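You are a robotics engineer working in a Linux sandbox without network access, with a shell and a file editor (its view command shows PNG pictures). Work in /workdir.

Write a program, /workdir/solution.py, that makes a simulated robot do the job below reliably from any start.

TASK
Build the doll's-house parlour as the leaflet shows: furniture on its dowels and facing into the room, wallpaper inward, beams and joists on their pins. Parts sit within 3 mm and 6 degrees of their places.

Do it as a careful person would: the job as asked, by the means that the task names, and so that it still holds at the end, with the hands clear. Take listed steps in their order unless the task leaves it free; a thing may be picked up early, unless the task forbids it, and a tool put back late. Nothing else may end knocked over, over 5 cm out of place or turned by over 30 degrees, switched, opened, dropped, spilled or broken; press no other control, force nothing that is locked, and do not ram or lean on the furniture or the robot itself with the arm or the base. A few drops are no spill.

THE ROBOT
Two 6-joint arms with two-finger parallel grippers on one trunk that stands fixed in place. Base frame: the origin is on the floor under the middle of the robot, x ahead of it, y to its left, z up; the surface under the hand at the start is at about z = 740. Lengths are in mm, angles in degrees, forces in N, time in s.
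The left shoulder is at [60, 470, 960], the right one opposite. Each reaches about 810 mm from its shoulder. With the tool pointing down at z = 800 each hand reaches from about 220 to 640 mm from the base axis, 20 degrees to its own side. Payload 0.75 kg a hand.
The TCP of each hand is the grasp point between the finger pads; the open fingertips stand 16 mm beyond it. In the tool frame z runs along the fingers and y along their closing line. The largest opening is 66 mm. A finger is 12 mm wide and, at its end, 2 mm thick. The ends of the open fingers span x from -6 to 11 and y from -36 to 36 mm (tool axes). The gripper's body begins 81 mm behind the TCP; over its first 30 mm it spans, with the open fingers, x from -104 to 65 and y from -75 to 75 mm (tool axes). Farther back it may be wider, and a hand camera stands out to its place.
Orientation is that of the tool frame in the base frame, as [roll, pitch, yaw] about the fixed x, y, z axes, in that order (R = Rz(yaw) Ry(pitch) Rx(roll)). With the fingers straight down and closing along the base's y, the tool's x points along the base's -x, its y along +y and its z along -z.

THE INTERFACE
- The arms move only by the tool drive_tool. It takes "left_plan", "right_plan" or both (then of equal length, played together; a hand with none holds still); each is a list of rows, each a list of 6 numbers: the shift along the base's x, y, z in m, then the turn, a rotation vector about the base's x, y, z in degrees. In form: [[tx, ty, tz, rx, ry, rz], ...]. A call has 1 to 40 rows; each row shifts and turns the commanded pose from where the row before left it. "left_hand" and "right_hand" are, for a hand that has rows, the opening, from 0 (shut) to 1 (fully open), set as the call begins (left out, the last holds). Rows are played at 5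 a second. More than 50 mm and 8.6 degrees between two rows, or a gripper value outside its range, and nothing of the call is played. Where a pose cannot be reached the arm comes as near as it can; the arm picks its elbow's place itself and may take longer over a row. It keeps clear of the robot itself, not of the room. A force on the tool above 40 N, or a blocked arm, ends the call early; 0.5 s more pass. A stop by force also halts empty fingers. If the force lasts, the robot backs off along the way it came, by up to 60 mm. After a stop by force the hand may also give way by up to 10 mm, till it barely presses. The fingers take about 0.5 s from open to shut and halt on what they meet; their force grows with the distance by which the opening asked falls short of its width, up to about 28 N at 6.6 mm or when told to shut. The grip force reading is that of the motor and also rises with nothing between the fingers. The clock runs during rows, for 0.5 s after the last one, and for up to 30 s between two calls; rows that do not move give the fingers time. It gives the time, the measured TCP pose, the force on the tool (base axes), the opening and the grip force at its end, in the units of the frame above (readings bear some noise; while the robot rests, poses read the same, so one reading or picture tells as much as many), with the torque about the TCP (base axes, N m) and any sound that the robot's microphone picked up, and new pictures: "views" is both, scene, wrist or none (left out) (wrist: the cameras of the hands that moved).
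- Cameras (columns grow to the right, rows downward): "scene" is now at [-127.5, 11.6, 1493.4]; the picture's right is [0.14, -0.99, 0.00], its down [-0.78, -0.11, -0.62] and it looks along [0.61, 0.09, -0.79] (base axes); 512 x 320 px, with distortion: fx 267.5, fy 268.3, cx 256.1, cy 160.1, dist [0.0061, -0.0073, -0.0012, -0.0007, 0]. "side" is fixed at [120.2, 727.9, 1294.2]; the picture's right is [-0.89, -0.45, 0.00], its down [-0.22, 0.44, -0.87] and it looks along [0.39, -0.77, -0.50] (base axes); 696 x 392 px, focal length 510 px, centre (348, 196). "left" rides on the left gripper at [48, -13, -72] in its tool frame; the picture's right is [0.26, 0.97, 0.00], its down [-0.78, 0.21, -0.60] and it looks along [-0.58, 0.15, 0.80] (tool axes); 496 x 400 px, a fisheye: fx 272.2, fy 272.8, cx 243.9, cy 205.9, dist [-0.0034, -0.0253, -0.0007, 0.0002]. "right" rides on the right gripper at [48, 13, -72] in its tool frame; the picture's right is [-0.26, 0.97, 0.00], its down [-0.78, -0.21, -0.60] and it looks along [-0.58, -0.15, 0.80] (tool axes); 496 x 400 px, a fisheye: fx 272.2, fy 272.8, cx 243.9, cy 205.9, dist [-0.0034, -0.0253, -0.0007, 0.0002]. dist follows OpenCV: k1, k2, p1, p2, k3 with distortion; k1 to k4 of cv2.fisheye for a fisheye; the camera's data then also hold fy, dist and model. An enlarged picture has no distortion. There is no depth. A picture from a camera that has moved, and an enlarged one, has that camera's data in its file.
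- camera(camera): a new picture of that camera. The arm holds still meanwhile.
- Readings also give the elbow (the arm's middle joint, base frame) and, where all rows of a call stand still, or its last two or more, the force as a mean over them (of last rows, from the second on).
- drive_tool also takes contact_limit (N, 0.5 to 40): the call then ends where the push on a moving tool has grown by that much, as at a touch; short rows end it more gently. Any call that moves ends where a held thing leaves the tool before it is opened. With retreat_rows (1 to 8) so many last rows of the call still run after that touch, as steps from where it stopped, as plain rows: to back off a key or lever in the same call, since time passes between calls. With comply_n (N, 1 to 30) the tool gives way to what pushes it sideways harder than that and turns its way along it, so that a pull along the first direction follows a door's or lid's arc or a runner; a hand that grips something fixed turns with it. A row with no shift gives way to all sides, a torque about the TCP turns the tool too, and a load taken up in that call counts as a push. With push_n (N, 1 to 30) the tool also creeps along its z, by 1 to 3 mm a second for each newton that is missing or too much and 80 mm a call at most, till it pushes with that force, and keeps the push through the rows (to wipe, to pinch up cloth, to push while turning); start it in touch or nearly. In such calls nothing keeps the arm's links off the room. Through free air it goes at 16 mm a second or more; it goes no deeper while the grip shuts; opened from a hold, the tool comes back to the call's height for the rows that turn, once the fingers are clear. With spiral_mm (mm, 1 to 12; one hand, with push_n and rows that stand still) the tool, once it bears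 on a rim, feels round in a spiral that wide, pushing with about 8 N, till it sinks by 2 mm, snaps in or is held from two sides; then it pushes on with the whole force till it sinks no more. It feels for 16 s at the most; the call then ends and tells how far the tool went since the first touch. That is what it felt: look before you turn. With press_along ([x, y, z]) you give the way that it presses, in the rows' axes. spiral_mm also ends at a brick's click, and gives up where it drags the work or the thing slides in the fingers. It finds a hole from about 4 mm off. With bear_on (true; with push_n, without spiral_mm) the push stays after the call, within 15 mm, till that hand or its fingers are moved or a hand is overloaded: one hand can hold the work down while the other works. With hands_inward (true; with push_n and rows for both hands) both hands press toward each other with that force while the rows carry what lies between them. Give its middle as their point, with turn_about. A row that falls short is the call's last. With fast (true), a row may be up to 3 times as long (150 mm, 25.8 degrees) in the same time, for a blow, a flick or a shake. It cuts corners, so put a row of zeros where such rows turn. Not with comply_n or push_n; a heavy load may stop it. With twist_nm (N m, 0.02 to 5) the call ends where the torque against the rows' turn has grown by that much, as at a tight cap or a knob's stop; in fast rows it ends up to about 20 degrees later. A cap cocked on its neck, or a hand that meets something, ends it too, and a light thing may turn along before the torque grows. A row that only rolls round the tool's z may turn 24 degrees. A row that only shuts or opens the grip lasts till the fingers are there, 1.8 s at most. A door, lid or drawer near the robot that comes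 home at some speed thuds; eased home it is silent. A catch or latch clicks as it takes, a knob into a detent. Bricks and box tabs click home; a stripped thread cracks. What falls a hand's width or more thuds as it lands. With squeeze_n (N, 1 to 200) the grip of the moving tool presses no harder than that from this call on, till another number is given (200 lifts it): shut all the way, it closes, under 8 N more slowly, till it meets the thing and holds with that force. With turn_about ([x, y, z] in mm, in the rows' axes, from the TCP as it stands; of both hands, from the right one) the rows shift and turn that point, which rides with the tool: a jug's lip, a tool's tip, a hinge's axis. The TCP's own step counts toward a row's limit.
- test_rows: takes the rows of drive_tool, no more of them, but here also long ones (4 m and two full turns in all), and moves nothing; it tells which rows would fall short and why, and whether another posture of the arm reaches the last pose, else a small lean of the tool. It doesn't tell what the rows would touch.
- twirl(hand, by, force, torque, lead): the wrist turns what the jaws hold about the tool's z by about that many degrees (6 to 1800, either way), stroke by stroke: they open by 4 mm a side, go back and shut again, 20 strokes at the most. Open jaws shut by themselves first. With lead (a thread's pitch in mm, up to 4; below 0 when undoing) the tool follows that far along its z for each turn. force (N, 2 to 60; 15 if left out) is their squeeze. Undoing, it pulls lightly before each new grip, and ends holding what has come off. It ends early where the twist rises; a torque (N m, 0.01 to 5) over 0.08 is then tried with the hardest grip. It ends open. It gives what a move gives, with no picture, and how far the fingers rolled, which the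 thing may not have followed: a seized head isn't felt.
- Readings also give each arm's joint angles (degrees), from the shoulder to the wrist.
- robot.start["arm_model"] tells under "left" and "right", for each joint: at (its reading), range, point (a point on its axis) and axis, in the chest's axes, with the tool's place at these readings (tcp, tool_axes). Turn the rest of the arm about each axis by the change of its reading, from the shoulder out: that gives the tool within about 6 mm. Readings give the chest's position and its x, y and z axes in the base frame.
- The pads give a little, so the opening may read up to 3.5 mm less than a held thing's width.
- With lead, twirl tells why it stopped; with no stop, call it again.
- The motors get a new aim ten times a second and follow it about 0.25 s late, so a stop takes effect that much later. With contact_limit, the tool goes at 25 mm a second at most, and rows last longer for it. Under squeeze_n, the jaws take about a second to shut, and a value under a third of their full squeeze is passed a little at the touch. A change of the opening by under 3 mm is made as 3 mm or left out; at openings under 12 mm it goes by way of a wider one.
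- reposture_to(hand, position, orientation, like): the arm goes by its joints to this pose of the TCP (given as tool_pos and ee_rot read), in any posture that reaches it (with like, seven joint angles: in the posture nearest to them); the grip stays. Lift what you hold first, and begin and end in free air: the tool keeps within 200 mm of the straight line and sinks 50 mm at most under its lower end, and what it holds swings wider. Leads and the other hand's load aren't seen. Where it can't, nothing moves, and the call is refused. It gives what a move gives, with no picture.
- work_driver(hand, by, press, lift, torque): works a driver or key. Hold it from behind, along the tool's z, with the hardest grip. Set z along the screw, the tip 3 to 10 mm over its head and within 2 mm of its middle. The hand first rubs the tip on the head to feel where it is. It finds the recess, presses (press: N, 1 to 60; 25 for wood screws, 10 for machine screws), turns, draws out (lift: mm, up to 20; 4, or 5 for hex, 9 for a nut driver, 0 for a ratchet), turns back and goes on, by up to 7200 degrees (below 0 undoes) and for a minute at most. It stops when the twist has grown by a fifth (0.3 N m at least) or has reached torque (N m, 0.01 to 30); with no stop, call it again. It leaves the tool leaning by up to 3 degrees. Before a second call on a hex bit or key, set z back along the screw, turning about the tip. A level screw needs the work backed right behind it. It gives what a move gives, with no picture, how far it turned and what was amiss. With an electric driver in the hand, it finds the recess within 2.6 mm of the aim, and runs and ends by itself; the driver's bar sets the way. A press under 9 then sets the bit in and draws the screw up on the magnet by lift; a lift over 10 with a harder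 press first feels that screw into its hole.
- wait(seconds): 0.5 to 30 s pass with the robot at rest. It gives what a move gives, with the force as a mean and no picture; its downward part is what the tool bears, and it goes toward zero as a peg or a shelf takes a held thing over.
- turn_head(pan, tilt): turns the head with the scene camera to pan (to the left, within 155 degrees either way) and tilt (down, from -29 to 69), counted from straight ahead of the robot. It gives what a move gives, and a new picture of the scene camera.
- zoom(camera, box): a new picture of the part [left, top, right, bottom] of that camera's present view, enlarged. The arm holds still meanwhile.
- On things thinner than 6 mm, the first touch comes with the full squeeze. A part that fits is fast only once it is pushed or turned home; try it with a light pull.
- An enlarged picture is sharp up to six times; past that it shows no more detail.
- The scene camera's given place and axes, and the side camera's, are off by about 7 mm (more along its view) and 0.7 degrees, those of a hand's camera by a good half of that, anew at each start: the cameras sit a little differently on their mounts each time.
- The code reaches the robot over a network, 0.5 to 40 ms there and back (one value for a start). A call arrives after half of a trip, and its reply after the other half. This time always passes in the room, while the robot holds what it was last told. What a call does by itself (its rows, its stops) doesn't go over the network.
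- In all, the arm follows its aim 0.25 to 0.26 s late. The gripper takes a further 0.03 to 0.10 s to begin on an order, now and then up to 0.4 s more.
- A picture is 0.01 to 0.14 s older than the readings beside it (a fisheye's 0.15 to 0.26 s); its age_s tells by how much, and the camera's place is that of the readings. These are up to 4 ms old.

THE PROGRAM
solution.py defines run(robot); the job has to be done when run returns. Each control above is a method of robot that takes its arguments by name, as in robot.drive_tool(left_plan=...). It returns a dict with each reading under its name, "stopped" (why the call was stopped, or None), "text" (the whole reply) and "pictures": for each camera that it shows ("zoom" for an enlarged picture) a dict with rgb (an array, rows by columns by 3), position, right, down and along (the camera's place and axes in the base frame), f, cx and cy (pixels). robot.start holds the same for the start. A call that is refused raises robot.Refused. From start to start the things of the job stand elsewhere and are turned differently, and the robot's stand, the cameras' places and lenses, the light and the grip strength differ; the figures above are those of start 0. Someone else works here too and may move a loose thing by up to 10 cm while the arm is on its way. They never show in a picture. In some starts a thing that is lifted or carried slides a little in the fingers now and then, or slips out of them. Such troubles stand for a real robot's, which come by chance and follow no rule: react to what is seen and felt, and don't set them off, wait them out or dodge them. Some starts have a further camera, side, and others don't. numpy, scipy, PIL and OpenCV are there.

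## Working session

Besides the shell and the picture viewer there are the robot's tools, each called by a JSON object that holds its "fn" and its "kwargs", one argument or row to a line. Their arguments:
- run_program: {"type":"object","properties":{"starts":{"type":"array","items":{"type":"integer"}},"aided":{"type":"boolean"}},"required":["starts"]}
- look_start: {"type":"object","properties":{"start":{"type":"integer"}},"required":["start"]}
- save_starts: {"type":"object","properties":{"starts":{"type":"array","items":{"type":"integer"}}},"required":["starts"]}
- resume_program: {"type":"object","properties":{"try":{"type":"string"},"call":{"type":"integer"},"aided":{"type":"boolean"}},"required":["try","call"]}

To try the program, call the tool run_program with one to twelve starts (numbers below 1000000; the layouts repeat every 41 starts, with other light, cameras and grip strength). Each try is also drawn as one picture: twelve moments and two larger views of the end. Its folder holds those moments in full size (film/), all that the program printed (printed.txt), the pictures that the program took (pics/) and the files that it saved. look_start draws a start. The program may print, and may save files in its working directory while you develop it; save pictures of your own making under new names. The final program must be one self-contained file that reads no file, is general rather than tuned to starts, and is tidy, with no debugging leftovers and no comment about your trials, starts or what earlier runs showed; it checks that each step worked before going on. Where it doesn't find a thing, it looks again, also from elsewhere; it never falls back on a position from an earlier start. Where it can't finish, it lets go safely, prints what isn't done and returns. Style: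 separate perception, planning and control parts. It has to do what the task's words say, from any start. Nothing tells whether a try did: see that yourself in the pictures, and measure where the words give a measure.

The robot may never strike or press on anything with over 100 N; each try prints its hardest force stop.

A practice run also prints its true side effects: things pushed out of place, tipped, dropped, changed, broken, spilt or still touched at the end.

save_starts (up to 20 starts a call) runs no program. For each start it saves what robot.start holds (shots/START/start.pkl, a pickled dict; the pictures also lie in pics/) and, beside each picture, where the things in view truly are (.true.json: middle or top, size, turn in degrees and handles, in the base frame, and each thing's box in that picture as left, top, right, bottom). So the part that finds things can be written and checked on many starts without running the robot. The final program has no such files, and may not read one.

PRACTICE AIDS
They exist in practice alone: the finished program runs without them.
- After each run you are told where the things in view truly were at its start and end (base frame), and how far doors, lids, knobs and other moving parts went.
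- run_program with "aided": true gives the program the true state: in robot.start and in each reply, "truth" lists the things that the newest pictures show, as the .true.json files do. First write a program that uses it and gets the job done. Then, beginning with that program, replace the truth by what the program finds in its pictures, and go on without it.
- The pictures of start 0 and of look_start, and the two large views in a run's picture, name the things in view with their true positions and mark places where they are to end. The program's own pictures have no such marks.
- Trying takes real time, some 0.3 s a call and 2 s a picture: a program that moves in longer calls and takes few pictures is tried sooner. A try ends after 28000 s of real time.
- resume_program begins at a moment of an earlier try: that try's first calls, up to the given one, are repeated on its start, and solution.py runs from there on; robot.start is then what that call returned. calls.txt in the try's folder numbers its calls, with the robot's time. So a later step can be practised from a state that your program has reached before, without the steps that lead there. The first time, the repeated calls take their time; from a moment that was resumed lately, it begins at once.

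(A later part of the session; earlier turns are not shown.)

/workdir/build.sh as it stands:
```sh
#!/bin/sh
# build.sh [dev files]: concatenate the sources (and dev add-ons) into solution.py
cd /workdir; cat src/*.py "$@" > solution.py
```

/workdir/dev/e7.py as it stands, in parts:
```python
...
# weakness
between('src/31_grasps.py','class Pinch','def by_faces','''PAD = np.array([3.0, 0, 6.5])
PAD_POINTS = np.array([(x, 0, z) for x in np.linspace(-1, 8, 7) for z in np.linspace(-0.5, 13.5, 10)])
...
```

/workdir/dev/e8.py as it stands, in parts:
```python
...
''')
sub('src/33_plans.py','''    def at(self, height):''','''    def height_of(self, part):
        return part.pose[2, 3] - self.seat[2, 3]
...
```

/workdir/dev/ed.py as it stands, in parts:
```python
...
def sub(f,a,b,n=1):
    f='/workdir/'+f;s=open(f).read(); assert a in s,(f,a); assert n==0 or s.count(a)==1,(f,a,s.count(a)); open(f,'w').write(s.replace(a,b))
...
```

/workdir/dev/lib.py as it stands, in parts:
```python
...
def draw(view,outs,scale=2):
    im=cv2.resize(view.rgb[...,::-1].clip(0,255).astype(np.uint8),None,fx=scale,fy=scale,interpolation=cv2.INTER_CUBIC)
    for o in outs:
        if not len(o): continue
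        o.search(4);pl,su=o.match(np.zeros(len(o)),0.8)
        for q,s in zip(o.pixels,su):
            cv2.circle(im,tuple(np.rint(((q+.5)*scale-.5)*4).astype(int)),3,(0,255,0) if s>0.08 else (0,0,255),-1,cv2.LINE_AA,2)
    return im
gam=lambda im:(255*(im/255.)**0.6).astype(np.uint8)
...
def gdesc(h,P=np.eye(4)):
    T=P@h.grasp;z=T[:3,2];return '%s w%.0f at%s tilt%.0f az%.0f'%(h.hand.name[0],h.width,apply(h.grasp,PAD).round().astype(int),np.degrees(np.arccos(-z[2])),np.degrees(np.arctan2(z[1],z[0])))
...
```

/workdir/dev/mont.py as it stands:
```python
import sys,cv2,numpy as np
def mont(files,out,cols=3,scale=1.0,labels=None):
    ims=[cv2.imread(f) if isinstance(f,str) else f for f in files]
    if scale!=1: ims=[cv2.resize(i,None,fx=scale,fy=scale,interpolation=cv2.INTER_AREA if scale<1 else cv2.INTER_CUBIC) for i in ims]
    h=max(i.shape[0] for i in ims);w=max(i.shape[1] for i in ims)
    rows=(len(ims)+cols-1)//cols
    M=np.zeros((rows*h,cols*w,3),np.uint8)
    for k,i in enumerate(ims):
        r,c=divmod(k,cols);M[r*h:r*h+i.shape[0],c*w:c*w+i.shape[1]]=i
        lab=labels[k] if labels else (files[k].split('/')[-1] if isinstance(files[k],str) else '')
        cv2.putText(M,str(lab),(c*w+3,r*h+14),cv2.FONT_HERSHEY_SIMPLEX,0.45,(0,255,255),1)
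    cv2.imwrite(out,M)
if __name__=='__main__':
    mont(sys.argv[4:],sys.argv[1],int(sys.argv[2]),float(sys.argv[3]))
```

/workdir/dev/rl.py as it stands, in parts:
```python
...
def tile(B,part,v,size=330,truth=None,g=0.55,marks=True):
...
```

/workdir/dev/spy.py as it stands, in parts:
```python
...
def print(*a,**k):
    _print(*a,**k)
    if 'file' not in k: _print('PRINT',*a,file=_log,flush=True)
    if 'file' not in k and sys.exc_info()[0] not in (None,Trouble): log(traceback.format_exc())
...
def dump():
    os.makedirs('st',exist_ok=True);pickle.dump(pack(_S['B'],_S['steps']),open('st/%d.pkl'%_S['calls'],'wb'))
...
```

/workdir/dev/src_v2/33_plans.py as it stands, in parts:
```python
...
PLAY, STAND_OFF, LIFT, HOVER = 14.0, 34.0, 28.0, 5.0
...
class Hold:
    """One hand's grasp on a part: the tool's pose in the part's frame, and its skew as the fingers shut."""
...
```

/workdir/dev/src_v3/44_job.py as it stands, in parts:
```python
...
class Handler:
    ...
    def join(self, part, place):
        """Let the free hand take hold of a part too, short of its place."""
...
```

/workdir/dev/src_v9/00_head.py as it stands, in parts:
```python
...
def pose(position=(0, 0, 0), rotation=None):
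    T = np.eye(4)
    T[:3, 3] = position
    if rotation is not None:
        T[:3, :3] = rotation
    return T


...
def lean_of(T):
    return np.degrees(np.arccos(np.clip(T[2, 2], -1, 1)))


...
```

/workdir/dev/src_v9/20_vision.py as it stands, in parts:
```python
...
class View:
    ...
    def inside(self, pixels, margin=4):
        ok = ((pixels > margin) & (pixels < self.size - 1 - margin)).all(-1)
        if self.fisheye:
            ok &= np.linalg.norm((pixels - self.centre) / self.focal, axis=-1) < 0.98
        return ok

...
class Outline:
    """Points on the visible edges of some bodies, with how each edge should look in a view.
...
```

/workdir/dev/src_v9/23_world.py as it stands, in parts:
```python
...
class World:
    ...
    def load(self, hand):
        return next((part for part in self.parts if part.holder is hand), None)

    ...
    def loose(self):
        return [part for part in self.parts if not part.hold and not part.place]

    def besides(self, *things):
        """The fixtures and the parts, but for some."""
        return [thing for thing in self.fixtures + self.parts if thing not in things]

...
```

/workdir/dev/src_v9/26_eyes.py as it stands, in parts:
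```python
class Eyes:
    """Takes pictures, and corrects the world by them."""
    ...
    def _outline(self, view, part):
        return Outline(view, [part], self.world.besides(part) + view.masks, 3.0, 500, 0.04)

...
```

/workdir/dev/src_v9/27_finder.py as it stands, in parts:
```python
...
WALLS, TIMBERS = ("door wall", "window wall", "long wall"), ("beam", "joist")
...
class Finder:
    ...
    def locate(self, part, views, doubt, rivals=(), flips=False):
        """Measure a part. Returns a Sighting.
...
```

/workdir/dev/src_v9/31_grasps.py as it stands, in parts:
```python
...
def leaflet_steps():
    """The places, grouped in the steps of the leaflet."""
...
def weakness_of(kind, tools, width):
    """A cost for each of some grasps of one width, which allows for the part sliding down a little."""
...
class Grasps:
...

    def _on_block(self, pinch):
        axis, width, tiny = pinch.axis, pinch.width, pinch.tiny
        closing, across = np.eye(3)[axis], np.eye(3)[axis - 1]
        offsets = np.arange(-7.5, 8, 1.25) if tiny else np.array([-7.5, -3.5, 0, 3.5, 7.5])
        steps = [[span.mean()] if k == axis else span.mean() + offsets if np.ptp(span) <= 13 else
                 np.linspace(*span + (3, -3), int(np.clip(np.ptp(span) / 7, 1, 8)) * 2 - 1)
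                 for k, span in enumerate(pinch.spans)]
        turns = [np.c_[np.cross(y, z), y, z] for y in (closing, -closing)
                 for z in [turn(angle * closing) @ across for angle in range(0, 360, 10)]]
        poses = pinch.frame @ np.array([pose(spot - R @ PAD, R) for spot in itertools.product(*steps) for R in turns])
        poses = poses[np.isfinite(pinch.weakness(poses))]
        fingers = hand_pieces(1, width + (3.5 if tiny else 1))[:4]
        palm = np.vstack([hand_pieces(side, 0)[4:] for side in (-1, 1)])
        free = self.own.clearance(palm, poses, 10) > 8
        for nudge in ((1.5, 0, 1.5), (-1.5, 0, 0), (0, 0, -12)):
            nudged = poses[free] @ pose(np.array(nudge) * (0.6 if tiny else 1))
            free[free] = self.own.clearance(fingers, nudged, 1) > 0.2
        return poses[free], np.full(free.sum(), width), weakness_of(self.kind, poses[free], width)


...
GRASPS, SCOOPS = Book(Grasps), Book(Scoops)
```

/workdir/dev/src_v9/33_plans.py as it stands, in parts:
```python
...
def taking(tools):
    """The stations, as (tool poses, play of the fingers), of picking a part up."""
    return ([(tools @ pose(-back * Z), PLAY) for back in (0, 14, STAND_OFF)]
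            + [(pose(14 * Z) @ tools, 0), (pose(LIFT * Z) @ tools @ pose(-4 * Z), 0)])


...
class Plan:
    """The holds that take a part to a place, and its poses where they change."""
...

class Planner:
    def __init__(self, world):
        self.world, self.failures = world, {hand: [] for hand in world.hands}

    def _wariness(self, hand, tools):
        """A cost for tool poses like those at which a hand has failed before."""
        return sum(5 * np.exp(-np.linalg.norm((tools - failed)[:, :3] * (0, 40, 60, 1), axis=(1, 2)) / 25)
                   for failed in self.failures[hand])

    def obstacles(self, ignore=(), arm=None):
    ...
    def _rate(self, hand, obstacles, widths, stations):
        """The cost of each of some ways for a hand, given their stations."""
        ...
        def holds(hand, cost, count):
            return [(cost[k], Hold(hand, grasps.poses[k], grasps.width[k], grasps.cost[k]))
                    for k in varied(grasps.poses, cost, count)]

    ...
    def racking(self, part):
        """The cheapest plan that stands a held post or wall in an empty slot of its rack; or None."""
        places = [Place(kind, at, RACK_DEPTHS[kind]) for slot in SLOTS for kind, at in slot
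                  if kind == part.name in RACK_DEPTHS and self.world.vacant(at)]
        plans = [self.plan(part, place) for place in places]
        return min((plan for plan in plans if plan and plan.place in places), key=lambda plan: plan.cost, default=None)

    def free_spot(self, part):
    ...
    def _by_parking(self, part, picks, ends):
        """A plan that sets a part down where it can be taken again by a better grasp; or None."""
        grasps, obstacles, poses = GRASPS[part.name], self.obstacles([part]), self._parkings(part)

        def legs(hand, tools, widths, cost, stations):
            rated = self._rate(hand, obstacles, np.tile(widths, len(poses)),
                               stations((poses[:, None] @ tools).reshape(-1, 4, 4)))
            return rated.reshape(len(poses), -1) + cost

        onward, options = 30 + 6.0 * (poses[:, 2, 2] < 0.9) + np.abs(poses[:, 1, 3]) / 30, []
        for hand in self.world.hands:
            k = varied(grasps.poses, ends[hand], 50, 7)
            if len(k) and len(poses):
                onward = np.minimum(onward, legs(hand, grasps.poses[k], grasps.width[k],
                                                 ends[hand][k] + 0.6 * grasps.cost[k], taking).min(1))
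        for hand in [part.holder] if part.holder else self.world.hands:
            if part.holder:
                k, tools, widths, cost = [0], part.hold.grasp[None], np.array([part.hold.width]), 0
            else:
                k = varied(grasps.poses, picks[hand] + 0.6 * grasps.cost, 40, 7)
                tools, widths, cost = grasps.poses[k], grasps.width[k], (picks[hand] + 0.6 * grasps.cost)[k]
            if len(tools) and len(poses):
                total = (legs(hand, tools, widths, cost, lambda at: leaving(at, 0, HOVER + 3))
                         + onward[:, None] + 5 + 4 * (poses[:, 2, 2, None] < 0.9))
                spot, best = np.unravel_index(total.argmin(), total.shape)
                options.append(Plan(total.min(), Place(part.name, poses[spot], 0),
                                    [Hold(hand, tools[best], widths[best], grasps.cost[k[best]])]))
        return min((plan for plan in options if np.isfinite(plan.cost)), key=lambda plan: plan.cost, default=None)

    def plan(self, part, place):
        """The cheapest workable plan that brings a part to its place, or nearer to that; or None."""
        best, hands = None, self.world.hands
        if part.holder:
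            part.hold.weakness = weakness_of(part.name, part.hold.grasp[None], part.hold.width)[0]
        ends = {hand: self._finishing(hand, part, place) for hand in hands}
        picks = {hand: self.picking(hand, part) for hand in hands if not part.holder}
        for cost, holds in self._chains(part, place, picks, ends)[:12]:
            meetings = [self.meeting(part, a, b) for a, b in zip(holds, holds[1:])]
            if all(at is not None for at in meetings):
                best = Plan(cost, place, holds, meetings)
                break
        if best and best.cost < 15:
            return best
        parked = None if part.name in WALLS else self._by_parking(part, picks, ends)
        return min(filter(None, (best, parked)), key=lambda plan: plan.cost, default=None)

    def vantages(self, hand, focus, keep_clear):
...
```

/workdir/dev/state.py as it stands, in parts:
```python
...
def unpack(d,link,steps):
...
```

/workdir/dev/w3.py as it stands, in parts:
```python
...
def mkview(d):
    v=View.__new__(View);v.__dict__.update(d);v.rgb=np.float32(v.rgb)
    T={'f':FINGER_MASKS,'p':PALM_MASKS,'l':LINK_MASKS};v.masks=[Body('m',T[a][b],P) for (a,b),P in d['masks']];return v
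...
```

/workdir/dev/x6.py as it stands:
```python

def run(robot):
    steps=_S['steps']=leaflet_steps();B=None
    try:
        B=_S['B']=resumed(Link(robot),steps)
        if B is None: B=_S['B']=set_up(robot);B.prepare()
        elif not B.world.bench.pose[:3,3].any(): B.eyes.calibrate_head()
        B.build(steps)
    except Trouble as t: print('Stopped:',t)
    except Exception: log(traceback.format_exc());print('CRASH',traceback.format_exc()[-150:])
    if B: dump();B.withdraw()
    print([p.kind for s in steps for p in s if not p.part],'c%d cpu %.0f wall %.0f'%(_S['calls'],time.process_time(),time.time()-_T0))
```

```bash
cd /workdir/dev && cat > y1.py <<'EOF'
from w3 import *
run=sys.argv[1];fs=[]
for n in map(int,sys.argv[2:]):
    r=pickle.load(open('/workdir/runs/%s/rec/%03d.pkl'%(run,n),'rb'));steps=leaflet_steps();B=unpack(r['state'],None,steps);p=B.world.parts[r['index']];views=[mkview(v) for v in r['views']]
    p.pose=r['after']
    for k,v in enumerate(views):
        o=B.eyes._outline(v,p);im=draw(v,[o],2);raw=cv2.resize(v.rgb[...,::-1].clip(0,255).astype(np.uint8),None,fx=2,fy=2,interpolation=cv2.INTER_CUBIC)
        if not len(o): continue
        c=(o.pixels.mean(0)*2).astype(int);x0=np.clip(c[0]-200,0,im.shape[1]-400);y0=np.clip(c[1]-200,0,im.shape[0]-400)
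        f='/tmp/y1_%d_%d.png'%(n,k);cv2.imwrite(f,gam(np.hstack([raw[y0:y0+400,x0:x0+400],im[y0:y0+400,x0:x0+400]])));fs.append(f)
os.system('python3 mont.py /tmp/y1.png 2 1 '+' '.join(fs))
EOF
OMP_NUM_THREADS=1 python3 y1.py 046_start264 3 5 11
```

```text
(no output)
```

View /tmp/y1.png

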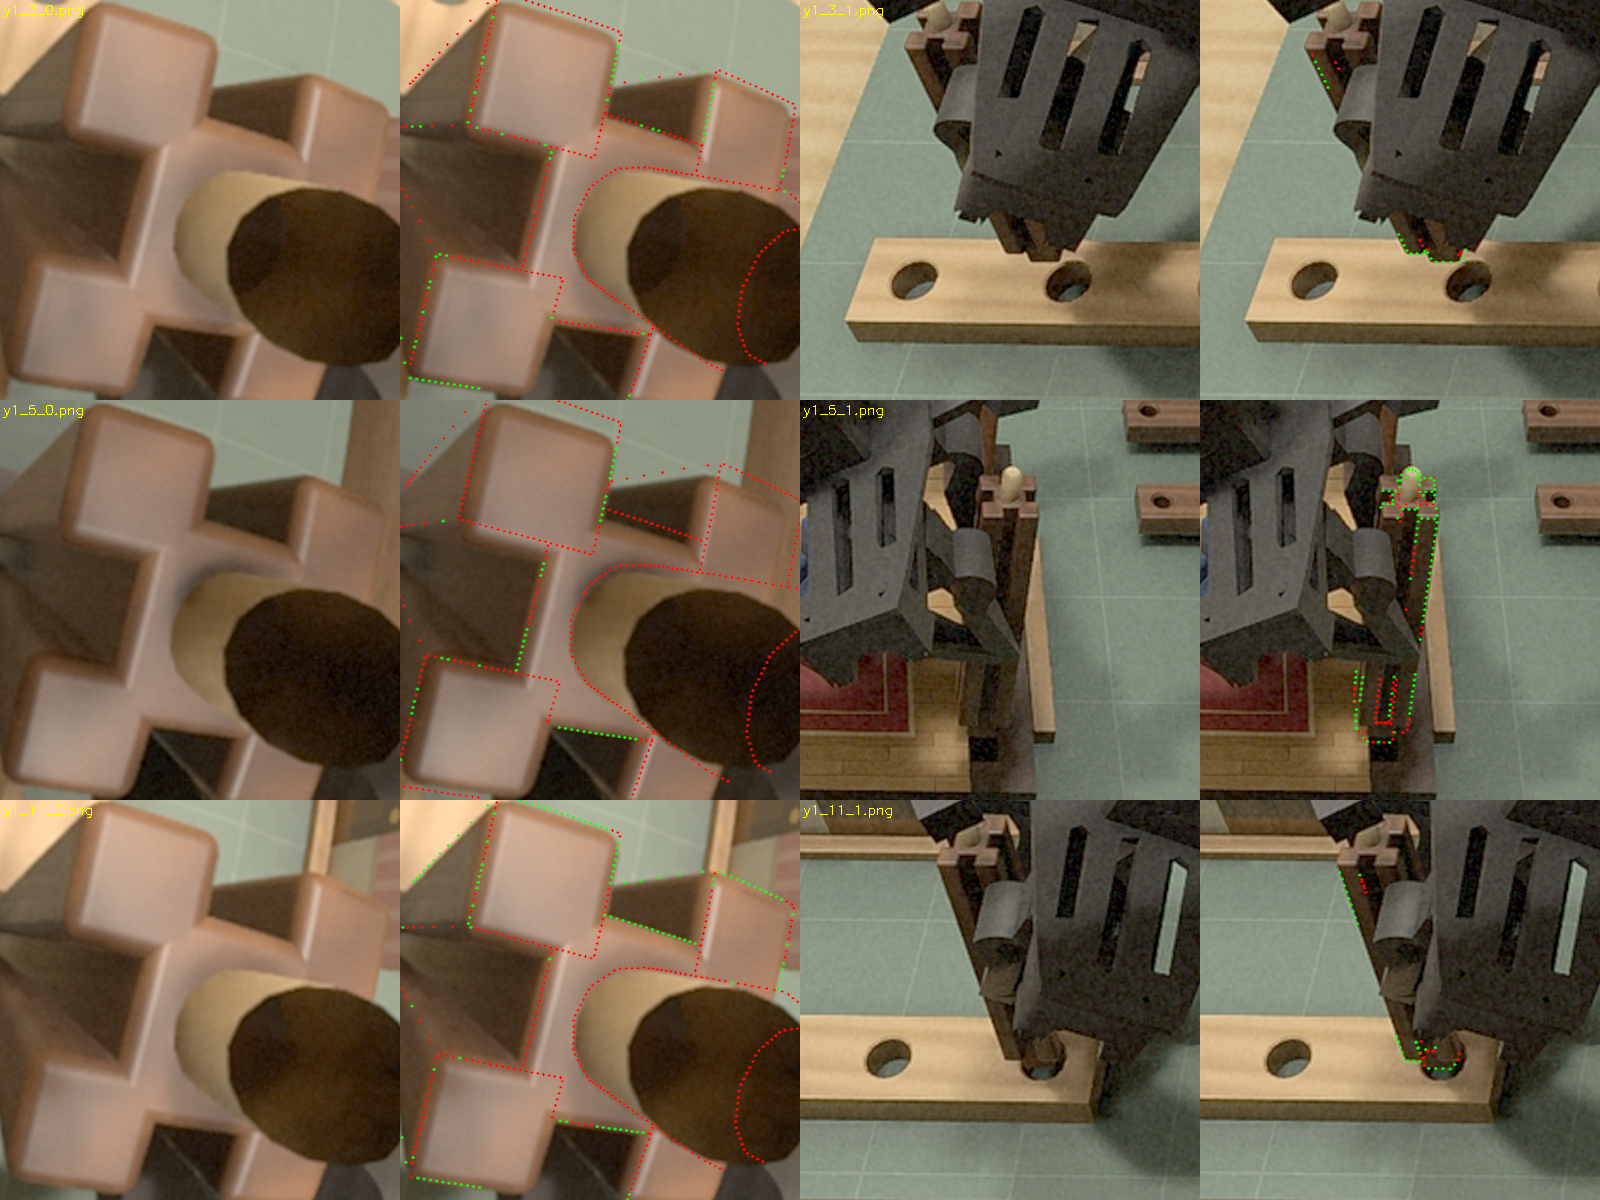

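```bash
cd /workdir && sed -n 124,212p src/20_vision.py; sed -n 70,105p src/15_arm.py; sed -n 85,131p src/26_eyes.py; cat dev/spy.py | grep -n "wrap(" | cut -c1-120
```

```text
class Outline:
    """Points on the visible edges of some bodies, with how each edge should look in a view.

    Sameness is how far the points of one edge err together, and so count for less.
    """

    def __init__(self, view, bodies, others=(), spacing=4.0, most=1200, sameness=0.0):
        self.view, eye = view, view.pose[:3, 3]
        found = [self._candidates(index, body, spacing) for index, body in enumerate(bodies)]
        points, tangents, owner, trust, is_line, source = (np.concatenate(c) for c in zip(*found))
        pixels = view.project(points)
        keep = np.flatnonzero(view.inside(pixels))
        keep = keep[np.unique(np.linspace(0, len(keep) - 1, min(len(keep), 3 * most)).astype(int))]
        points, tangents, pixels, is_line = points[keep], tangents[keep], pixels[keep], is_line[keep]
        along = unit(view.project(points + 0.05 * tangents) - pixels)
        across = along[:, ::-1] * (1, -1)
        offsets = np.array([-2.6, -0.5, 0.5, 2.6])
        rays = view.rays(pixels + offsets[:, None, None] * across)
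        hits = Hits(list(bodies) + list(others), eye, rays.reshape(-1, 3))
        colour, normal = hits.colour.reshape(4, -1, 3), hits.normal.reshape(4, -1, 3)
        distance = np.linalg.norm(points - eye, axis=1)
        nearest = hits.distance.reshape(4, -1)
        slack = 1 + 4 * distance / view.focal[0]
        own = hits.body.reshape(4, -1) == owner[keep]
        visible = (own & (np.abs(nearest - distance) < 3 * slack))[1:3].any(0)
        visible &= nearest[1:3].min(0) > distance - 3 * slack
        visible &= own.all(0) | ~own[1:3].all(0)
        blocked = (hits.trust.reshape(4, -1) == 0).any(0)
        tones = tone(colour)
        step = tones[2] - tones[1]
        unknown = np.isnan(step).any(1)
        differs = (unknown | (np.abs(step).max(1) > 0.06) | ((normal[1] * normal[2]).sum(1) < 0.6)
                   | (np.abs(nearest[1] - nearest[2]) > 6 * slack))
        change = np.nan_to_num(np.abs(tones[[0, 3]] - tones[[1, 2]])).max((0, 2))
        crowded = change > 0.08 + 0.25 * np.nan_to_num(np.abs(step).max(1))
        good = np.flatnonzero(visible & ~blocked & np.where(is_line, ~differs & ~crowded, differs))
        good = good[np.unique(np.linspace(0, len(good) - 1, min(len(good), most)).astype(int))]
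        self.points, self.pixels, self.across = points[good], pixels[good], across[good]
        self.step, self.is_line, self.distance = step[good], is_line[good], distance[good]
        self.colours, self.own = colour[1:3, good], own[1:3, good]
        _, edge, length = np.unique(source[keep][good], return_inverse=True, return_counts=True)
        self.trust = trust[keep][good] * np.where(crowded[good], 0.35, 1) / (1 + sameness * length[edge])
        sheet = np.cross(rays[1], tangents)[good]
        self.gradient = sheet / ((sheet * (rays[2] - rays[1])[good]).sum(1) * self.distance + 1e-12)[:, None]

    def _candidates(self, index, body, spacing):
        shape, view = body.shape, self.view
        eye = apply(inverse(body.pose), view.pose[:3, 3])
        facing = shape.planes[:, :3] @ eye + shape.planes[:, 3] > 0
        a, b = facing[shape.edges[:, 2]], facing[shape.edges[:, 3]]
        trust = shape.trust[shape.edges[:, 2]]
        chosen = np.flatnonzero(((a != b) | (a & shape.creased)) & (trust > 0))
        ends = np.vstack([shape.points[shape.edges[chosen, :2]], shape.lines])
        trust = np.r_[trust[chosen], np.full(len(shape.lines), 0.6)]
        name = np.r_[chosen, -1 - np.arange(len(shape.lines))]
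        run = ends[:, 1] - ends[:, 0]
        sweep = np.arccos(np.clip((unit(ends[:, 0] - eye) * unit(ends[:, 1] - eye)).sum(1), -1, 1))
        count = np.floor(sweep * view.focal[0] / spacing + name * 0.618 % 1).astype(int)
        edge = np.repeat(np.arange(len(ends)), count)
        share = (np.arange(len(edge)) - np.repeat(np.cumsum(count) - count, count) + 0.5) / count[edge]
        return (apply(body.pose, ends[edge, 0] + share[:, None] * run[edge]),
                unit(run[edge]) @ body.pose[:3, :3].T, np.full(len(edge), index), trust[edge],
                name[edge] < 0, name[edge])

    def __len__(self):
        return len(self.points)

    def search(self, reach):
        """Find, for each point, the places across its edge where the picture may show that edge, and their odds."""
        self.offsets = np.arange(-reach - 3, reach + 3.1, 0.5)
        grid = self.pixels[:, None] + self.offsets[:, None] * self.across[:, None]
        along = self.across[:, None, ::-1] * (1, -1)
        strips = [self.view.sample(grid + k * along) for k in (-2, 0, 2)]
        rgb = sum(strips) / 3
        tones = tone(gaussian_filter1d(rgb, 1.0, axis=1)) - self.view.tint
        slope = np.linalg.norm(gaussian_filter1d(rgb, 1.3, axis=1, order=1), axis=2)
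        light = rgb[self.is_line].sum(2)
        slope[self.is_line] = -gaussian_filter1d(light - light.mean(1, keepdims=True), 2.6, axis=1, order=2, truncate=6)
        left, right = np.roll(slope, 1, 1), np.roll(slope, -1, 1)
        self.place = self.offsets + 0.25 * (left - right) / np.minimum(left + right - 2 * slope, -1e-6)
        i, j = np.nonzero((slope > left) & (slope >= right) & (np.abs(self.offsets) <= reach)
                          & self.view.inside(grid, 1))
        askew = np.linalg.norm(gaussian_filter1d(strips[2] - strips[0], 1.3, axis=1)[i, j], axis=1) / 8
        ridge = np.maximum(tones[i, j, 0] - np.maximum(tones[i, j - 6, 0], tones[i, j + 6, 0]), 0)
        self.odds = np.zeros(slope.shape)
        self.odds[i, j] = np.where(self.is_line[i], 1.5 * (ridge ** 2 / (ridge ** 2 + 0.0015)) ** 2,
                                   self._odds(i, tones[i, [j - 4, j + 4]], askew / (np.abs(slope[i, j]) + 1e-6)))

def within_limits(q, margin=0.0):
    return ((q > JOINT_LOW + margin) & (q < JOINT_HIGH - margin)).all(-1)


# The middle of the pads, in the tool frame; how much wider than a part the fingers open, and how wide to scoop one up.
PAD, PLAY, SCOOP_GAPE = np.array([3.0, 0, 6.5]), 14.0, 58.0


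def hand_pieces(side, opening):
    """Corners of the convex pieces of a hand, in the tool frame; the two finger ends come first."""
    tip = slab(16, (-1.5, 9.5), (0, 2)) + slab(-34, (-19, 19), (3, 23.5))
    root = brick((-27, 30), (4, 28), (-34, -78))
    fingers = [(np.array(piece) + (0, opening / 2, 0)) * (1, s, 1) for piece in (tip, root) for s in (-1, 1)]
    return np.array(fingers + [brick((-22, 30), both(77), (-77, -108)), brick((-120, -22), both(25), (-84, -140)),
                               brick((30, 65), both(13) - 13 * side, (-69, -105)),
                               brick((-42, 32), both(32), (-108, -225))], float)


def hand_blocks(side, opening):
    """The same hand as boxes along the tool's axes, with its tapering fingers cut in slices."""
    pieces, cuts = hand_pieces(side, opening), (0, 0.12, 0.27, 0.48, 0.72, 1)
    return np.vstack([[np.vstack([p[:4] + share * (p[4:] - p[:4]) for share in ends])
                       for p in pieces[:2] for ends in zip(cuts, cuts[1:])], pieces[2:]])


FOREARM = np.array([brick(both(28), both(32), (25, -320))], float)
UPPER_LINK = np.array([slab(25, both(38), both(44)) + slab(-300, both(38) - 59.5, both(44))], float)


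def arm_mask(pieces):
    return Shape([Solid(corners, RUBBER, 0) for corners in pieces])


PALM_MASKS = {side: arm_mask(hand_pieces(side, 0)[4:]) for side in (-1, 1)}
LINK_MASKS = {1: arm_mask(UPPER_LINK), 2: arm_mask([*FOREARM, brick(both(46), both(48), (-215, -345))])}
        before, others = view.pose, self.world.besides(*FIXTURES) + view.masks
        for spread in (2.5, 16):
            doubt = repivot(spread_of((spread, spread, 0.02), (0.005, 0.005, spread / 6)), np.zeros(3), before[:3, 3])
            view.pose = before
            fit = self._settle(view, doubt, others)
            if fit and fit.share > 0.6:
                self.shift_kit(upright(*(before @ inverse(view.pose))[:2, 3], 0, yaw_of(before @ inverse(view.pose))))
                return True
        return False

    def _outline(self, view, part):
        return Outline(view, [part], self.world.besides(part) + view.masks, 3.0, 500, 0.04)

    def try_fit(self, part, views, doubt):
        """Fit a part to some views, without changing it. Returns the pose, and the Fit unless the part is hidden."""
        before, pivot = part.pose, part.middle

        def move(M):
            part.pose = M @ part.pose

        fit = align(lambda: [self._outline(view, part) for view in views], move, pivot, doubt,
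                    slack_of=lambda view: view.slack(pivot))
        after, part.pose = part.pose, before
        return after, fit

    def _information(self, view, part):
        """What a view would tell of a part's pose, as an inverse covariance about its middle."""
        outline = self._outline(view, part)
        J = outline.jacobian(part.middle)
        contrast = np.clip(np.nan_to_num(np.abs(outline.step).max(1), nan=0.2) / 0.5, 0, 1)
        gram = (J.T * outline.trust * contrast ** 2) @ J / 2
        return np.linalg.inv(np.eye(6) + gram @ view.slack(part.middle)) @ gram

    def best_vantage(self, hand, vantages, part, views):
        """Of some (cost, tool pose), the pose from which a hand's camera adds most to the views of a part's foot."""
        world, feet = self.world, apply(part.pose, part.feet)
        known = np.linalg.inv(spread_of(2, 2)) + sum(self._information(view, part) for view in views)

        def blur(vantage):
            cost, tool = vantage
            view, fingers = copy.copy(self.lenses[hand]), world.finger_masks(hand, tool)
            view.pose, view.masks = tool @ self.mounts[hand], fingers + world.arm_masks(world.other(hand))
            J = Outline(view, FIXTURES, world.besides(*FIXTURES) + view.masks, 16, 150).jacobian(view.pose[:3, 3])
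            view.doubt = np.linalg.inv(np.linalg.inv(spread_of(1, 0.25)) + J.T @ J / 3)
            doubt = np.linalg.inv(known + self._information(view, part))
            return sum(np.sqrt(np.diag(repivot(doubt, part.middle, foot))[:3] @ (1, 1, 0.4))
                       for foot in feet) + 0.03 * cost
19:def _wrap(cls,name,after=None,before=None):
31:_wrap(Link,'call',_call)
35:_wrap(Eyes,'from_hand',_fh,lambda s,h,*a,**k:s.world.tool(h))
42:_wrap(Finder,'_fit_best',_ms,lambda s,part,*a,**k:part.pose)
43:_wrap(Mover,'travel',lambda r,st,s,h,T,*a,**k:log('  travel',h.name[0],'err',gap(T,s.world.tool(h)),'q',h.q.round(),'
44:_wrap(Mover,'glide',lambda r,st,s,h,*T,**k:log('  glide',h.name[0],'by',gap(st,T[-1])[:3].round(1),'err',gap(T[-1],s.
45:_wrap(Eyes,'follow_kit',lambda r,st,s:log('  KIT',r,'moved',gap(st,inverse(s.world.bench.pose))[[0,1,5]],'at',twist_o
46:_wrap(Slider,'slide',lambda r,st,s,d:log('SLID c%d'%_S['calls']),lambda s,d:(dump(),log('SLIDE MAT',d,'c%d'%_S['calls
47:_wrap(Slider,'_take',lambda r,st,s,h:log(' took',gdesc(h),h.hand.opening,'c%d'%_S['calls']))
49:_wrap(Handler,'_close_on',lambda r,st,s,p,h:log(' closed',h.hand.name,round(h.width,1),h.hand.opening,'c%d'%_S['calls
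52:_wrap(Planner,'plan',lambda r,st,s,p,pl:log(' plan',p.name,r and '%.1f %s %s'%(r.cost,[gdesc(h,p.pose if k==0 else pl
53:_wrap(Handler,'fit',lambda r,st,s,p,pl:log(' FITTED',p.name,(p.pose[:3,3]-pl.pose[:3,3]),'lean %.1f'%lean_of(p.pose),
54:_wrap(Handler,'_engage',lambda r,st,s,p,L:log(' ENGAGE',p.name,r,gap(L.seat,p.pose),'e%d'%L.early,'c%d'%_S['calls']))
55:_wrap(Handler,'_lower',lambda r,st,s,p,L:log(' LOWER',p.name,r,gap(L.seat,p.pose),'c%d'%_S['calls']))
56:_wrap(Mover,'circle',lambda r,st,s,p,at,rad:log('  CIRCLE',rad,'from',st,'to',gap(at,p.pose)[:3]),lambda s,p,at,rad:g
57:_wrap(Finder,'gone',lambda r,st,s,ps,v:r and log('  GONE',[(p.name,p.middle.round()) for p in r]))
58:_wrap(Finder,'search',lambda r,st,s,k,v:log(' SEARCH',k,r and (r.middle.round(1),'lean %.0f yaw %.0f'%(lean_of(r.pose
59:_wrap(Builder,'_fill',None,lambda s,pl,step,afresh:(dump(),log('PART',pl.kind,'c%d'%_S['calls'],'cpu %.0f wall %.0f'%
60:_wrap(Handler,'inspect',lambda r,st,s,p:log(' INSPECT',p.name,r.__dict__,p.pose[:3,3],'c%d'%_S['calls']))
61:_wrap(Builder,'_review',None,lambda s:(dump(),log('REVIEW','c%d'%_S['calls'])))
65:_wrap(Mover,'_route',_rt,lambda *a:time.time())
91:_wrap(Handler,'watch',_w,lambda s,p,*a,**k:inverse(p.hold.grasp))
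92:_wrap(Handler,'lay_aside',None,lambda s,p:(dump(),log(' LAY ASIDE',p.name,'c%d'%_S['calls'])))
```

```bash
cd /workdir && sed -n 1,45p src/26_eyes.py; cd dev; cat > y2.py <<'EOF'
from w3 import *
def one(f):
    r=pickle.load(open(f,'rb'))
    if r['what']!='locate' or r['truth'] is None: return
    steps=leaflet_steps();B=unpack(r['state'],None,steps);p=B.world.parts[r['index']];views=[mkview(v) for v in r['views']]
    d=[Outline(v,[p],B.world.besides(p)+v.masks,3.0,500,0.04).distance for v in views]
    d=min([x.min() for x in d if len(x)],default=999)
    return f,p.name,d
fs=sorted(glob.glob('/workdir/runs/04[136]_*/rec/*.pkl'))
with Pool(2) as P: R=[x for x in P.map(one,fs) if x]
print(len(R));near=[x for x in R if x[2]<50];pickle.dump(near,open('/tmp/near.pkl','wb'))
for f,n,d in near: print(f[14:-4],n,round(d))
EOF
OMP_NUM_THREADS=1 python3 y2.py
```

```text
class Eyes:
    """Takes pictures, and corrects the world by them."""

    def __init__(self, link, world, head_view):
        self.link, self.world, self.head_view = link, world, head_view
        self.head_view.doubt = repivot(spread_of((1, 1, 2), 0.15), np.zeros(3), head_view.pose[:3, 3])
        self.mounts, self.lenses = {}, {}

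    def calibrate(self, hand, replies):
        """Find how a hand's camera sits on it, from pictures of its fingers at several openings."""
        views = [View(reply["pictures"][hand.name]) for reply in replies]
        given = inverse(hand.read_tool) @ views[-1].read_pose
        fingers = [[Body("finger", FINGERS[s], pose((0, s * reply[hand.name + "_opening"] / 2, 0))) for s in (-1, 1)]
                   for reply in replies]
        for view, pair in zip(views, fingers):
            view.pose = given
            view.balance(pair)

        def move(M):
            for view in views:
                view.pose = inverse(M) @ view.pose

        fit = align(lambda: [Outline(v, f, (), 3) for v, f in zip(views, fingers)], move,
                    given[:3, 3], spread_of(4, 0.4), 6)
        good = fit is not None and fit.share > 0.4
        self.mounts[hand], self.lenses[hand] = views[0].pose if good else given, views[0]
        return good

    def _settle(self, view, doubt, others, carried=()):
        """Correct a view's pose by the fixtures in it. Returns the Fit, or None if they don't show."""
        before, view.doubt = view.pose, doubt
        view.balance([*FIXTURES, *others, *carried])
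        fit = locate_camera(view, FIXTURES, others, doubt, carried)
        if fit is None or fit.count < 20 or fit.share < 0.3:
            view.pose = before
            return None
        view.doubt = np.linalg.inv(np.linalg.inv(doubt) + fit.information / 4)
        return fit

    def from_hand(self, hand, reply=None):
        """A view from a hand's camera; this also corrects the reckoning of that arm."""
        world = self.world
        view = View((reply or self.link.call("camera", camera=hand.name))["pictures"][hand.name])
369
041_start100/rec/001 post 15
041_start100/rec/002 post 14
041_start100/rec/003 post 14
041_start100/rec/004 post 13
041_start100/rec/005 post 12
041_start100/rec/006 post 12
041_start100/rec/007 post 12
041_start100/rec/008 post 12
041_start100/rec/009 post 12
041_start100/rec/010 post 12
041_start100/rec/011 post 12
041_start100/rec/012 post 12
041_start100/rec/013 post 12
041_start100/rec/014 post 12
041_start100/rec/015 post 13
041_start103/rec/001 post 19
041_start103/rec/002 post 21
041_start103/rec/005 beam 27
041_start103/rec/006 beam 17
041_start103/rec/007 beam 16
041_start103/rec/008 beam 17
041_start82/rec/002 post 24
041_start82/rec/003 post 24
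041_start82/rec/004 post 23
041_start82/rec/006 beam 46
041_start83/rec/003 post 34
041_start83/rec/004 post 22
041_start83/rec/005 post 21
041_start83/rec/006 post 20
041_start83/rec/007 post 43
041_start83/rec/008 post 29
041_start83/rec/009 post 28
041_start83/rec/010 post 29
041_start83/rec/011 long wall 20
041_start85/rec/001 post 32
041_start85/rec/002 post 19
041_start85/rec/003 post 21
041_start85/rec/004 post 18
041_start85/rec/005 post 19
041_start85/rec/006 post 19
041_start85/rec/007 post 19
041_start85/rec/008 post 19
041_start85/rec/009 post 19
041_start85/rec/010 long wall 24
041_start86/rec/004 post 23
041_start86/rec/005 post 24
041_start86/rec/006 post 25
041_start86/rec/007 post 24
041_start88/rec/003 post 31
041_start88/rec/004 post 16
041_start88/rec/005 post 16
041_start88/rec/006 post 16
041_start88/rec/007 post 15
041_start88/rec/008 post 16
041_start88/rec/009 post 28
041_start88/rec/010 post 28
041_start88/rec/011 post 28
041_start88/rec/012 post 29
041_start89/rec/004 post 35
041_start95/rec/001 post 19
041_start95/rec/002 post 19
041_start95/rec/003 post 19
041_start95/rec/004 post 18
041_start95/rec/005 post 19
041_start95/rec/006 post 19
041_start95/rec/007 post 20
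041_start95/rec/008 post 20
041_start95/rec/009 post 19
041_start96/rec/002 post 22
041_start96/rec/003 post 21
041_start96/rec/004 post 20
041_start96/rec/005 post 20
043_start130/rec/001 post 38
043_start136/rec/009 post 21
043_start136/rec/010 post 21
043_start136/rec/011 post 20
043_start136/rec/012 post 21
043_start136/rec/013 post 20
043_start136/rec/015 beam 23
043_start138/rec/002 post 38
043_start138/rec/003 post 27
043_start143/rec/009 post 32
043_start143/rec/012 beam 17
043_start145/rec/001 post 32
043_start145/rec/002 post 19
043_start147/rec/001 post 30
043_start147/rec/002 post 15
043_start147/rec/003 post 16
043_start147/rec/004 post 16
043_start147/rec/005 post 16
043_start147/rec/006 post 16
043_start150/rec/010 post 23
043_start150/rec/011 post 23
043_start150/rec/012 post 22
043_start150/rec/014 beam 27
043_start150/rec/015 beam 19
043_start150/rec/016 beam 17
043_start150/rec/017 beam 13
043_start151/rec/001 post 31
043_start151/rec/002 long wall 20
046_start264/rec/001 post 16
046_start264/rec/002 post 16
046_start264/rec/003 post 16
046_start264/rec/004 post 16
046_start264/rec/005 post 14
046_start264/rec/006 post 14
046_start264/rec/007 post 16
046_start264/rec/008 post 16
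046_start264/rec/009 post 16
046_start264/rec/010 post 16
046_start264/rec/011 post 16
046_start264/rec/013 post 16
046_start264/rec/014 post 16
046_start264/rec/015 post 16
046_start264/rec/016 post 16
046_start264/rec/017 post 16
046_start264/rec/018 post 16
046_start264/rec/019 post 16
046_start264/rec/020 post 16
046_start264/rec/024 beam 17
046_start266/rec/003 post 24
046_start266/rec/005 beam 22
046_start266/rec/006 beam 23
046_start266/rec/007 beam 23
046_start266/rec/008 beam 22
046_start267/rec/001 post 22
046_start267/rec/010 beam 34
046_start268/rec/001 post 32
046_start268/rec/002 post 20
046_start268/rec/003 long wall 15
046_start268/rec/004 long wall 14
046_start269/rec/003 post 29
046_start269/rec/004 post 29
046_start269/rec/005 post 29
046_start269/rec/008 beam 15
046_start270/rec/002 post 33
046_start270/rec/003 post 34
046_start271/rec/001 post 35
046_start271/rec/002 post 23
046_start271/rec/003 post 24
046_start271/rec/004 post 24
046_start271/rec/005 long wall 16
046_start272/rec/003 post 42
046_start272/rec/004 post 28
046_start273/rec/008 beam 20
046_start273/rec/009 beam 20
046_start274/rec/003 post 40
046_start275/rec/001 post 19
046_start275/rec/002 post 18
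046_start275/rec/003 post 17
046_start275/rec/005 beam 18
046_start275/rec/006 beam 18
046_start275/rec/007 beam 18
```

```bash
cd /workdir && python3 - <<'EOF'
import sys; sys.path.insert(0,'/workdir/dev')
from ed import *
sub('src/20_vision.py','''    Sameness is how far the points of one edge err together, and so count for less.
    """

    def __init__(self, view, bodies, others=(), spacing=4.0, most=1200, sameness=0.0):''','''    Sameness is how far the points of one edge err together, and so count for less.
    Closer to the lens than closest, the models are too coarse to be of use.
    """

    def __init__(self, view, bodies, others=(), spacing=4.0, most=1200, sameness=0.0, closest=0.0):''')
sub('src/20_vision.py','''        keep = np.flatnonzero(view.inside(pixels))
        keep = keep[np.unique''','''        keep = np.flatnonzero(view.inside(pixels) & (np.linalg.norm(points - eye, axis=1) > closest))
        keep = keep[np.unique''')
sub('src/26_eyes.py','view.masks, 3.0, 500, 0.04)','view.masks, 3.0, 500, sameness=0.04, closest=40)')
EOF
cd dev; cat > y3.py <<'EOF'
from w3 import *
near=pickle.load(open('/tmp/near.pkl','rb'))
def one(a):
    f,c=a
    Eyes._outline=lambda s,view,part:Outline(view,[part],s.world.besides(part)+view.masks,3.0,500,0.04,c)
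    r=pickle.load(open(f,'rb'));steps=leaflet_steps();B=unpack(r['state'],None,steps);p=B.world.parts[r['index']];views=[mkview(v) for v in r['views']]
    g=B.finder.locate(p,views,r['doubt'],r['rivals'][:3],False);t=r['truth']
    return g.clear,g.absent,np.linalg.norm(p.middle-t['centre']),abs(lean_of(p.pose)-t['tilt']),t['age']
for c in (0,28,40,55):
    with Pool(2) as P: R=np.array(P.map(one,[(x[0],c) for x in near[::2]]),float)
    k=R[:,4]<2;print(c,'n',len(R),'clear',R[:,0].sum(),'absent',R[:,1].sum(),'err',R[k,2].mean().round(2),np.percentile(R[k,2],90).round(2),'lean',R[k,3].mean().round(2),np.percentile(R[k,3],90).round(2),flush=True)
EOF
time OMP_NUM_THREADS=1 python3 y3.py
```

```text
0 n 77 clear 3.0 absent 5.0 err 0.91 1.48 lean 0.49 0.84
28 n 77 clear 43.0 absent 1.0 err 0.92 1.46 lean 0.43 0.71
40 n 77 clear 71.0 absent 0.0 err 0.95 1.56 lean 0.44 0.69
55 n 77 clear 75.0 absent 0.0 err 0.9 1.56 lean 0.44 0.66
real	0m47.763s
user	1m30.109s
sys	0m1.340s
```

```bash
cd /workdir && python3 - <<'EOF'
import sys; sys.path.insert(0,'/workdir/dev')
from ed import *
sub('src/26_eyes.py','closest=40','closest=45')
sub('src/31_grasps.py','''    def _on_block(self, pinch):''','''    def shallower(self, depth):
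        """The poses of the grasps with the fingers drawn back by some mm, and their weakness then."""
        poses, widths, weakness = self.poses @ pose(-depth * Z), self.width[:self.families], np.zeros(self.families)
        for width in np.unique(widths):
            weakness[widths == width] = weakness_of(self.kind, poses[:self.families][widths == width], width)
        return poses, np.tile(weakness, len(poses) // self.families)

    def _on_block(self, pinch):''')
sub('src/33_plans.py','''    def plan(self, part, place):''','''    def _by_fingertips(self, part, place):
        """A plan that merely gets a part out of a tight spot, with the tips of barely opened fingers; or None."""
        grasps, obstacles, narrowing, options = GRASPS[part.name], self.obstacles([part]), 6, []
        for hand, depth in itertools.product(self.world.hands, (0, 2, 4, 6)):
            poses, weakness = grasps.shallower(depth)
            tools = part.pose @ poses
            cost = self._rate(hand, obstacles, grasps.width - narrowing, taking(tools)) + self._wariness(hand, tools)
            cost += np.where(weakness < 7, 50 + 2 * weakness, np.inf)
            k = (cost + 0.05 * np.linalg.norm(poses[:, :3, 3] - part.shape.middle, axis=1)).argmin()
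            hold = Hold(hand, poses[k], grasps.width[k], weakness[k])
            hold.gape = min(hold.gape, hold.width + PLAY - narrowing)
            options.append(Plan(cost[k], place, [hold]))
        return cheapest(options)

    def plan(self, part, place):''')
sub('src/33_plans.py','''        return min((plan for plan in options if np.isfinite(plan.cost)), key=lambda plan: plan.cost, default=None)
''','''        return cheapest(options)
''')
sub('src/33_plans.py','''        return min((plan for plan in plans if plan and plan.place in places), key=lambda plan: plan.cost, default=None)
''','''        return cheapest(plan for plan in plans if plan and plan.place in places)
''')
sub('src/33_plans.py','''        parked = None if part.name in WALLS else self._by_parking(part, picks, ends)
        return min(filter(None, (best, parked)), key=lambda plan: plan.cost, default=None)
''','''        best = cheapest([best, None if part.name in WALLS else self._by_parking(part, picks, ends)])
        return best if best or part.holder else self._by_fingertips(part, place)
''')
sub('src/33_plans.py','''class Planner:
''','''def cheapest(plans):
    return min((plan for plan in plans if plan and np.isfinite(plan.cost)), key=lambda plan: plan.cost, default=None)


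class Planner:
''')
EOF
cd dev; cat > y4.py <<'EOF'
from lib import *
for a in sys.argv[1:]:
    run,call=a.split(':');steps=leaflet_steps();B=unpack(pickle.load(open('/workdir/runs/%s/st/%s.pkl'%(run,call),'rb')),None,steps)
    pl=next(p for s in steps for p in s if not p.part)
    for p in B.world.loose():
        if p.name==pl.kind:
            t0=time.time();r=B.planner.plan(p,pl);print(a,p.name,p.middle,lean_of(p.pose),r and (r.cost,[gdesc(h,p.pose) for h in r.holds],r.holds[0].weakness,r.holds[0].gape),time.time()-t0)
EOF
OMP_NUM_THREADS=1 python3 y4.py 046_start271:701; grep -l "no way to bring" ../runs/04[0-5]*/printed.txt; for f in $(grep -l "no way to bring" ../runs/04[1-5]*/log.txt); do echo $f $(grep -B2 -m1 "no way to bring" $f | head -1); done
```

```text
046_start271:701 beam [ 139.48 -226.11   -1.24] 91.45977056719352 (np.float64(58.68024359205581), ['r w10 at[47  6  5] tilt1 az4'], np.float64(1.9869610628572376), np.float64(17.5)) 6.366094589233398
../runs/041_start95/printed.txt
../runs/043_start131/printed.txt
../runs/044_start164/printed.txt
../runs/044_start167/printed.txt
../runs/044_start170/printed.txt
../runs/044_start172/printed.txt
../runs/044_start175/printed.txt
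../runs/044_start188/printed.txt
../runs/045_start213/printed.txt
../runs/045_start216/printed.txt
../runs/045_start230/printed.txt
../runs/041_start95/log.txt route r 9 rows clear [40 40 40 40 40 40 40 40 40] 0.0s
../runs/043_start131/log.txt PART door wall c556 cpu 199 wall 1521
../runs/044_start164/log.txt PART long wall c351 cpu 281 wall 1785
../runs/044_start167/log.txt PART long wall c229 cpu 309 wall 1646
../runs/044_start170/log.txt PART door wall c560 cpu 1048 wall 5032
../runs/044_start172/log.txt PART long wall c262 cpu 339 wall 1854
../runs/044_start175/log.txt PART long wall c210 cpu 182 wall 951
../runs/044_start188/log.txt PART window wall c334 cpu 252 wall 1586
../runs/045_start213/log.txt PART long wall c227 cpu 132 wall 838
../runs/045_start216/log.txt PART long wall c206 cpu 171 wall 905
../runs/045_start230/log.txt PART long wall c192 cpu 124 wall 772
```

```bash
cd /workdir/dev && A=""; for r in 041_start95 045_start213 045_start216 045_start230 044_start164 044_start167 044_start172 044_start175 044_start188; do c=$(grep -B12 -m1 "no way to bring" ../runs/$r/log.txt | grep "^PART" | tail -1 | sed 's/.* c\([0-9]*\) cpu.*/\1/'); [ -f ../runs/$r/st/$c.pkl ] && A="$A $r:$c"; done; OMP_NUM_THREADS=1 python3 y4.py $A; cd ..; echo "046_start271 701" > dev/resume.txt; echo "560 -80 750" > dev/origin.txt; grep -n "def resumed" -A14 dev/*.py | head -30; ./build.sh dev/spy.py dev/state.py dev/rec.py dev/x6.py
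```

```text
045_start213:227 fireplace [-151.09  -72.01   25.88] 0.1720022692400251 (np.float64(5.407355973005573), ['l w56 at[ 0  0 46] tilt30 az-46'], np.float64(1.7728969877327423), 66.0) 1.953758716583252
045_start216:206 fireplace [ 144.99 -218.8    15.83] 0.7522447962057377 (np.float64(17.621431073764214), ['r w56 at[ 0  0 46] tilt41 az5'], np.float64(2.285799369046805), 66.0) 1.017479419708252
045_start230:192 fireplace [-143.12  -19.83   25.95] 0.5299156815461776 (np.float64(1.6973888785167826), ['r w52 at[ 0 -2 20] tilt40 az-19'], np.float64(0.5225850470803838), np.float64(66.0)) 0.25964808464050293
044_start164:351 fireplace [-123.74 -101.06   25.9 ] 0.6921711977430492 (np.float64(9.63446877208564), ['l w56 at[ 0  0 46] tilt31 az-43'], np.float64(1.830628903308526), 66.0) 2.140918493270874
044_start167:229 fireplace [-149.94 -101.07   25.93] 0.318004417791386 (np.float64(2.7074345682520944), ['r w56 at[ 0  0 42] tilt0 az-73'], np.float64(0.8682373380419142), 66.0) 0.2923440933227539
044_start172:262 fireplace [-151.06  -72.03   25.9 ] 0.32227942852323105 (np.float64(5.413950590778139), ['l w56 at[ 0  0 46] tilt30 az-46'], np.float64(1.7728969877327423), 66.0) 0.5686728954315186
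044_start175:210 fireplace [ 134.14 -215.75   25.52] 0.7138879093424029 (np.float64(17.206772376820055), ['r w56 at[ 0  0 46] tilt31 az5'], np.float64(1.830628903308526), 66.0) 1.0829946994781494
044_start188:334 fireplace [-163.81 -219.08   25.86] 0.1266604797789671 (np.float64(4.349337848596985), ['r w56 at[ 0  0 46] tilt20 az-167'], np.float64(1.833888127221579), 66.0) 0.31667184829711914
dev/spy.py:80:def resumed(link,steps):
dev/spy.py-81-    if 'arm_model' in link.robot.start and link.robot.start.get('time',1)==0: return None
dev/spy.py-82-    run_,call=open('/workdir/dev/resume.txt').read().split();_S['calls']=int(call)
dev/spy.py-83-    return unpack(pickle.load(open('/workdir/runs/%s/st/%s.pkl'%(run_,call),'rb')),link,steps)
dev/spy.py-84-_ot=Mover.open_to
dev/spy.py-85-def _ot2(hand,opening,*a,**k):
dev/spy.py-86-    r=_ot(hand,opening,*a,**k);log('  open',hand.name[0],round(opening,1),'->',hand.opening,'grip',r[hand.name+'_gripper_force'],'F',_F(hand));return r
dev/spy.py-87-Mover.open_to=staticmethod(_ot2)
dev/spy.py-88-def _w(r,st,s,p,*a,**k):
dev/spy.py-89-    g=inverse(p.hold.grasp);d=gap(pose(apply(st,apply(inverse(st),PAD)),st[:3,:3]),pose(apply(g,apply(inverse(st),PAD)),g[:3,:3]))
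dev/spy.py-90-    if np.linalg.norm(d[:3])>2.5 or np.linalg.norm(d[3:])>4: log('  SLIDE',p.name,'tool axes',d,'down',s.world.tool(p.holder)[2,:3]*-1,'c%d'%_S['calls'])
dev/spy.py-91-_wrap(Handler,'watch',_w,lambda s,p,*a,**k:inverse(p.hold.grasp))
dev/spy.py-92-_wrap(Handler,'lay_aside',None,lambda s,p:(dump(),log(' LAY ASIDE',p.name,'c%d'%_S['calls'])))
```

```bash
cd /workdir/dev && sed -i 's/    pl=next(p for s in steps for p in s if not p.part)/    pl=next(p for s in steps for p in s if not p.part and (not os.environ.get("W") or any(q.name==p.kind and q.name in WALLS and lean_of(q.pose)>8 for q in B.world.loose())))/' y4.py; for a in 045_start213:227 045_start216:206 045_start230:192 044_start164:351 044_start167:229 044_start172:262 044_start175:210 044_start188:334; do W=1 OMP_NUM_THREADS=1 python3 y4.py $a 2>&1 | tail -1; done
```

```text
045_start213:227 long wall [139.3  119.75  22.64] 67.43405198457522 None 5.0783891677856445
StopIteration
StopIteration
044_start164:351 long wall [168.99 133.61   2.77] 97.78293988023917 None 5.789425849914551
044_start167:229 long wall [154.1  139.03   7.68] 81.61406586376843 None 6.237387180328369
044_start172:262 long wall [155.04 132.32   7.08] 79.82180920972203 None 7.021074533462524
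StopIteration
044_start188:334 long wall [168.95 218.96   8.78] 95.28670538626875 (np.float64(18.71949349779691), ['l w4 at[73  0 -1] tilt85 az-50', 'r w4 at[26  0 99] tilt94 az110'], np.float64(1.722159012745152), 58.0) 3.013338565826416
```

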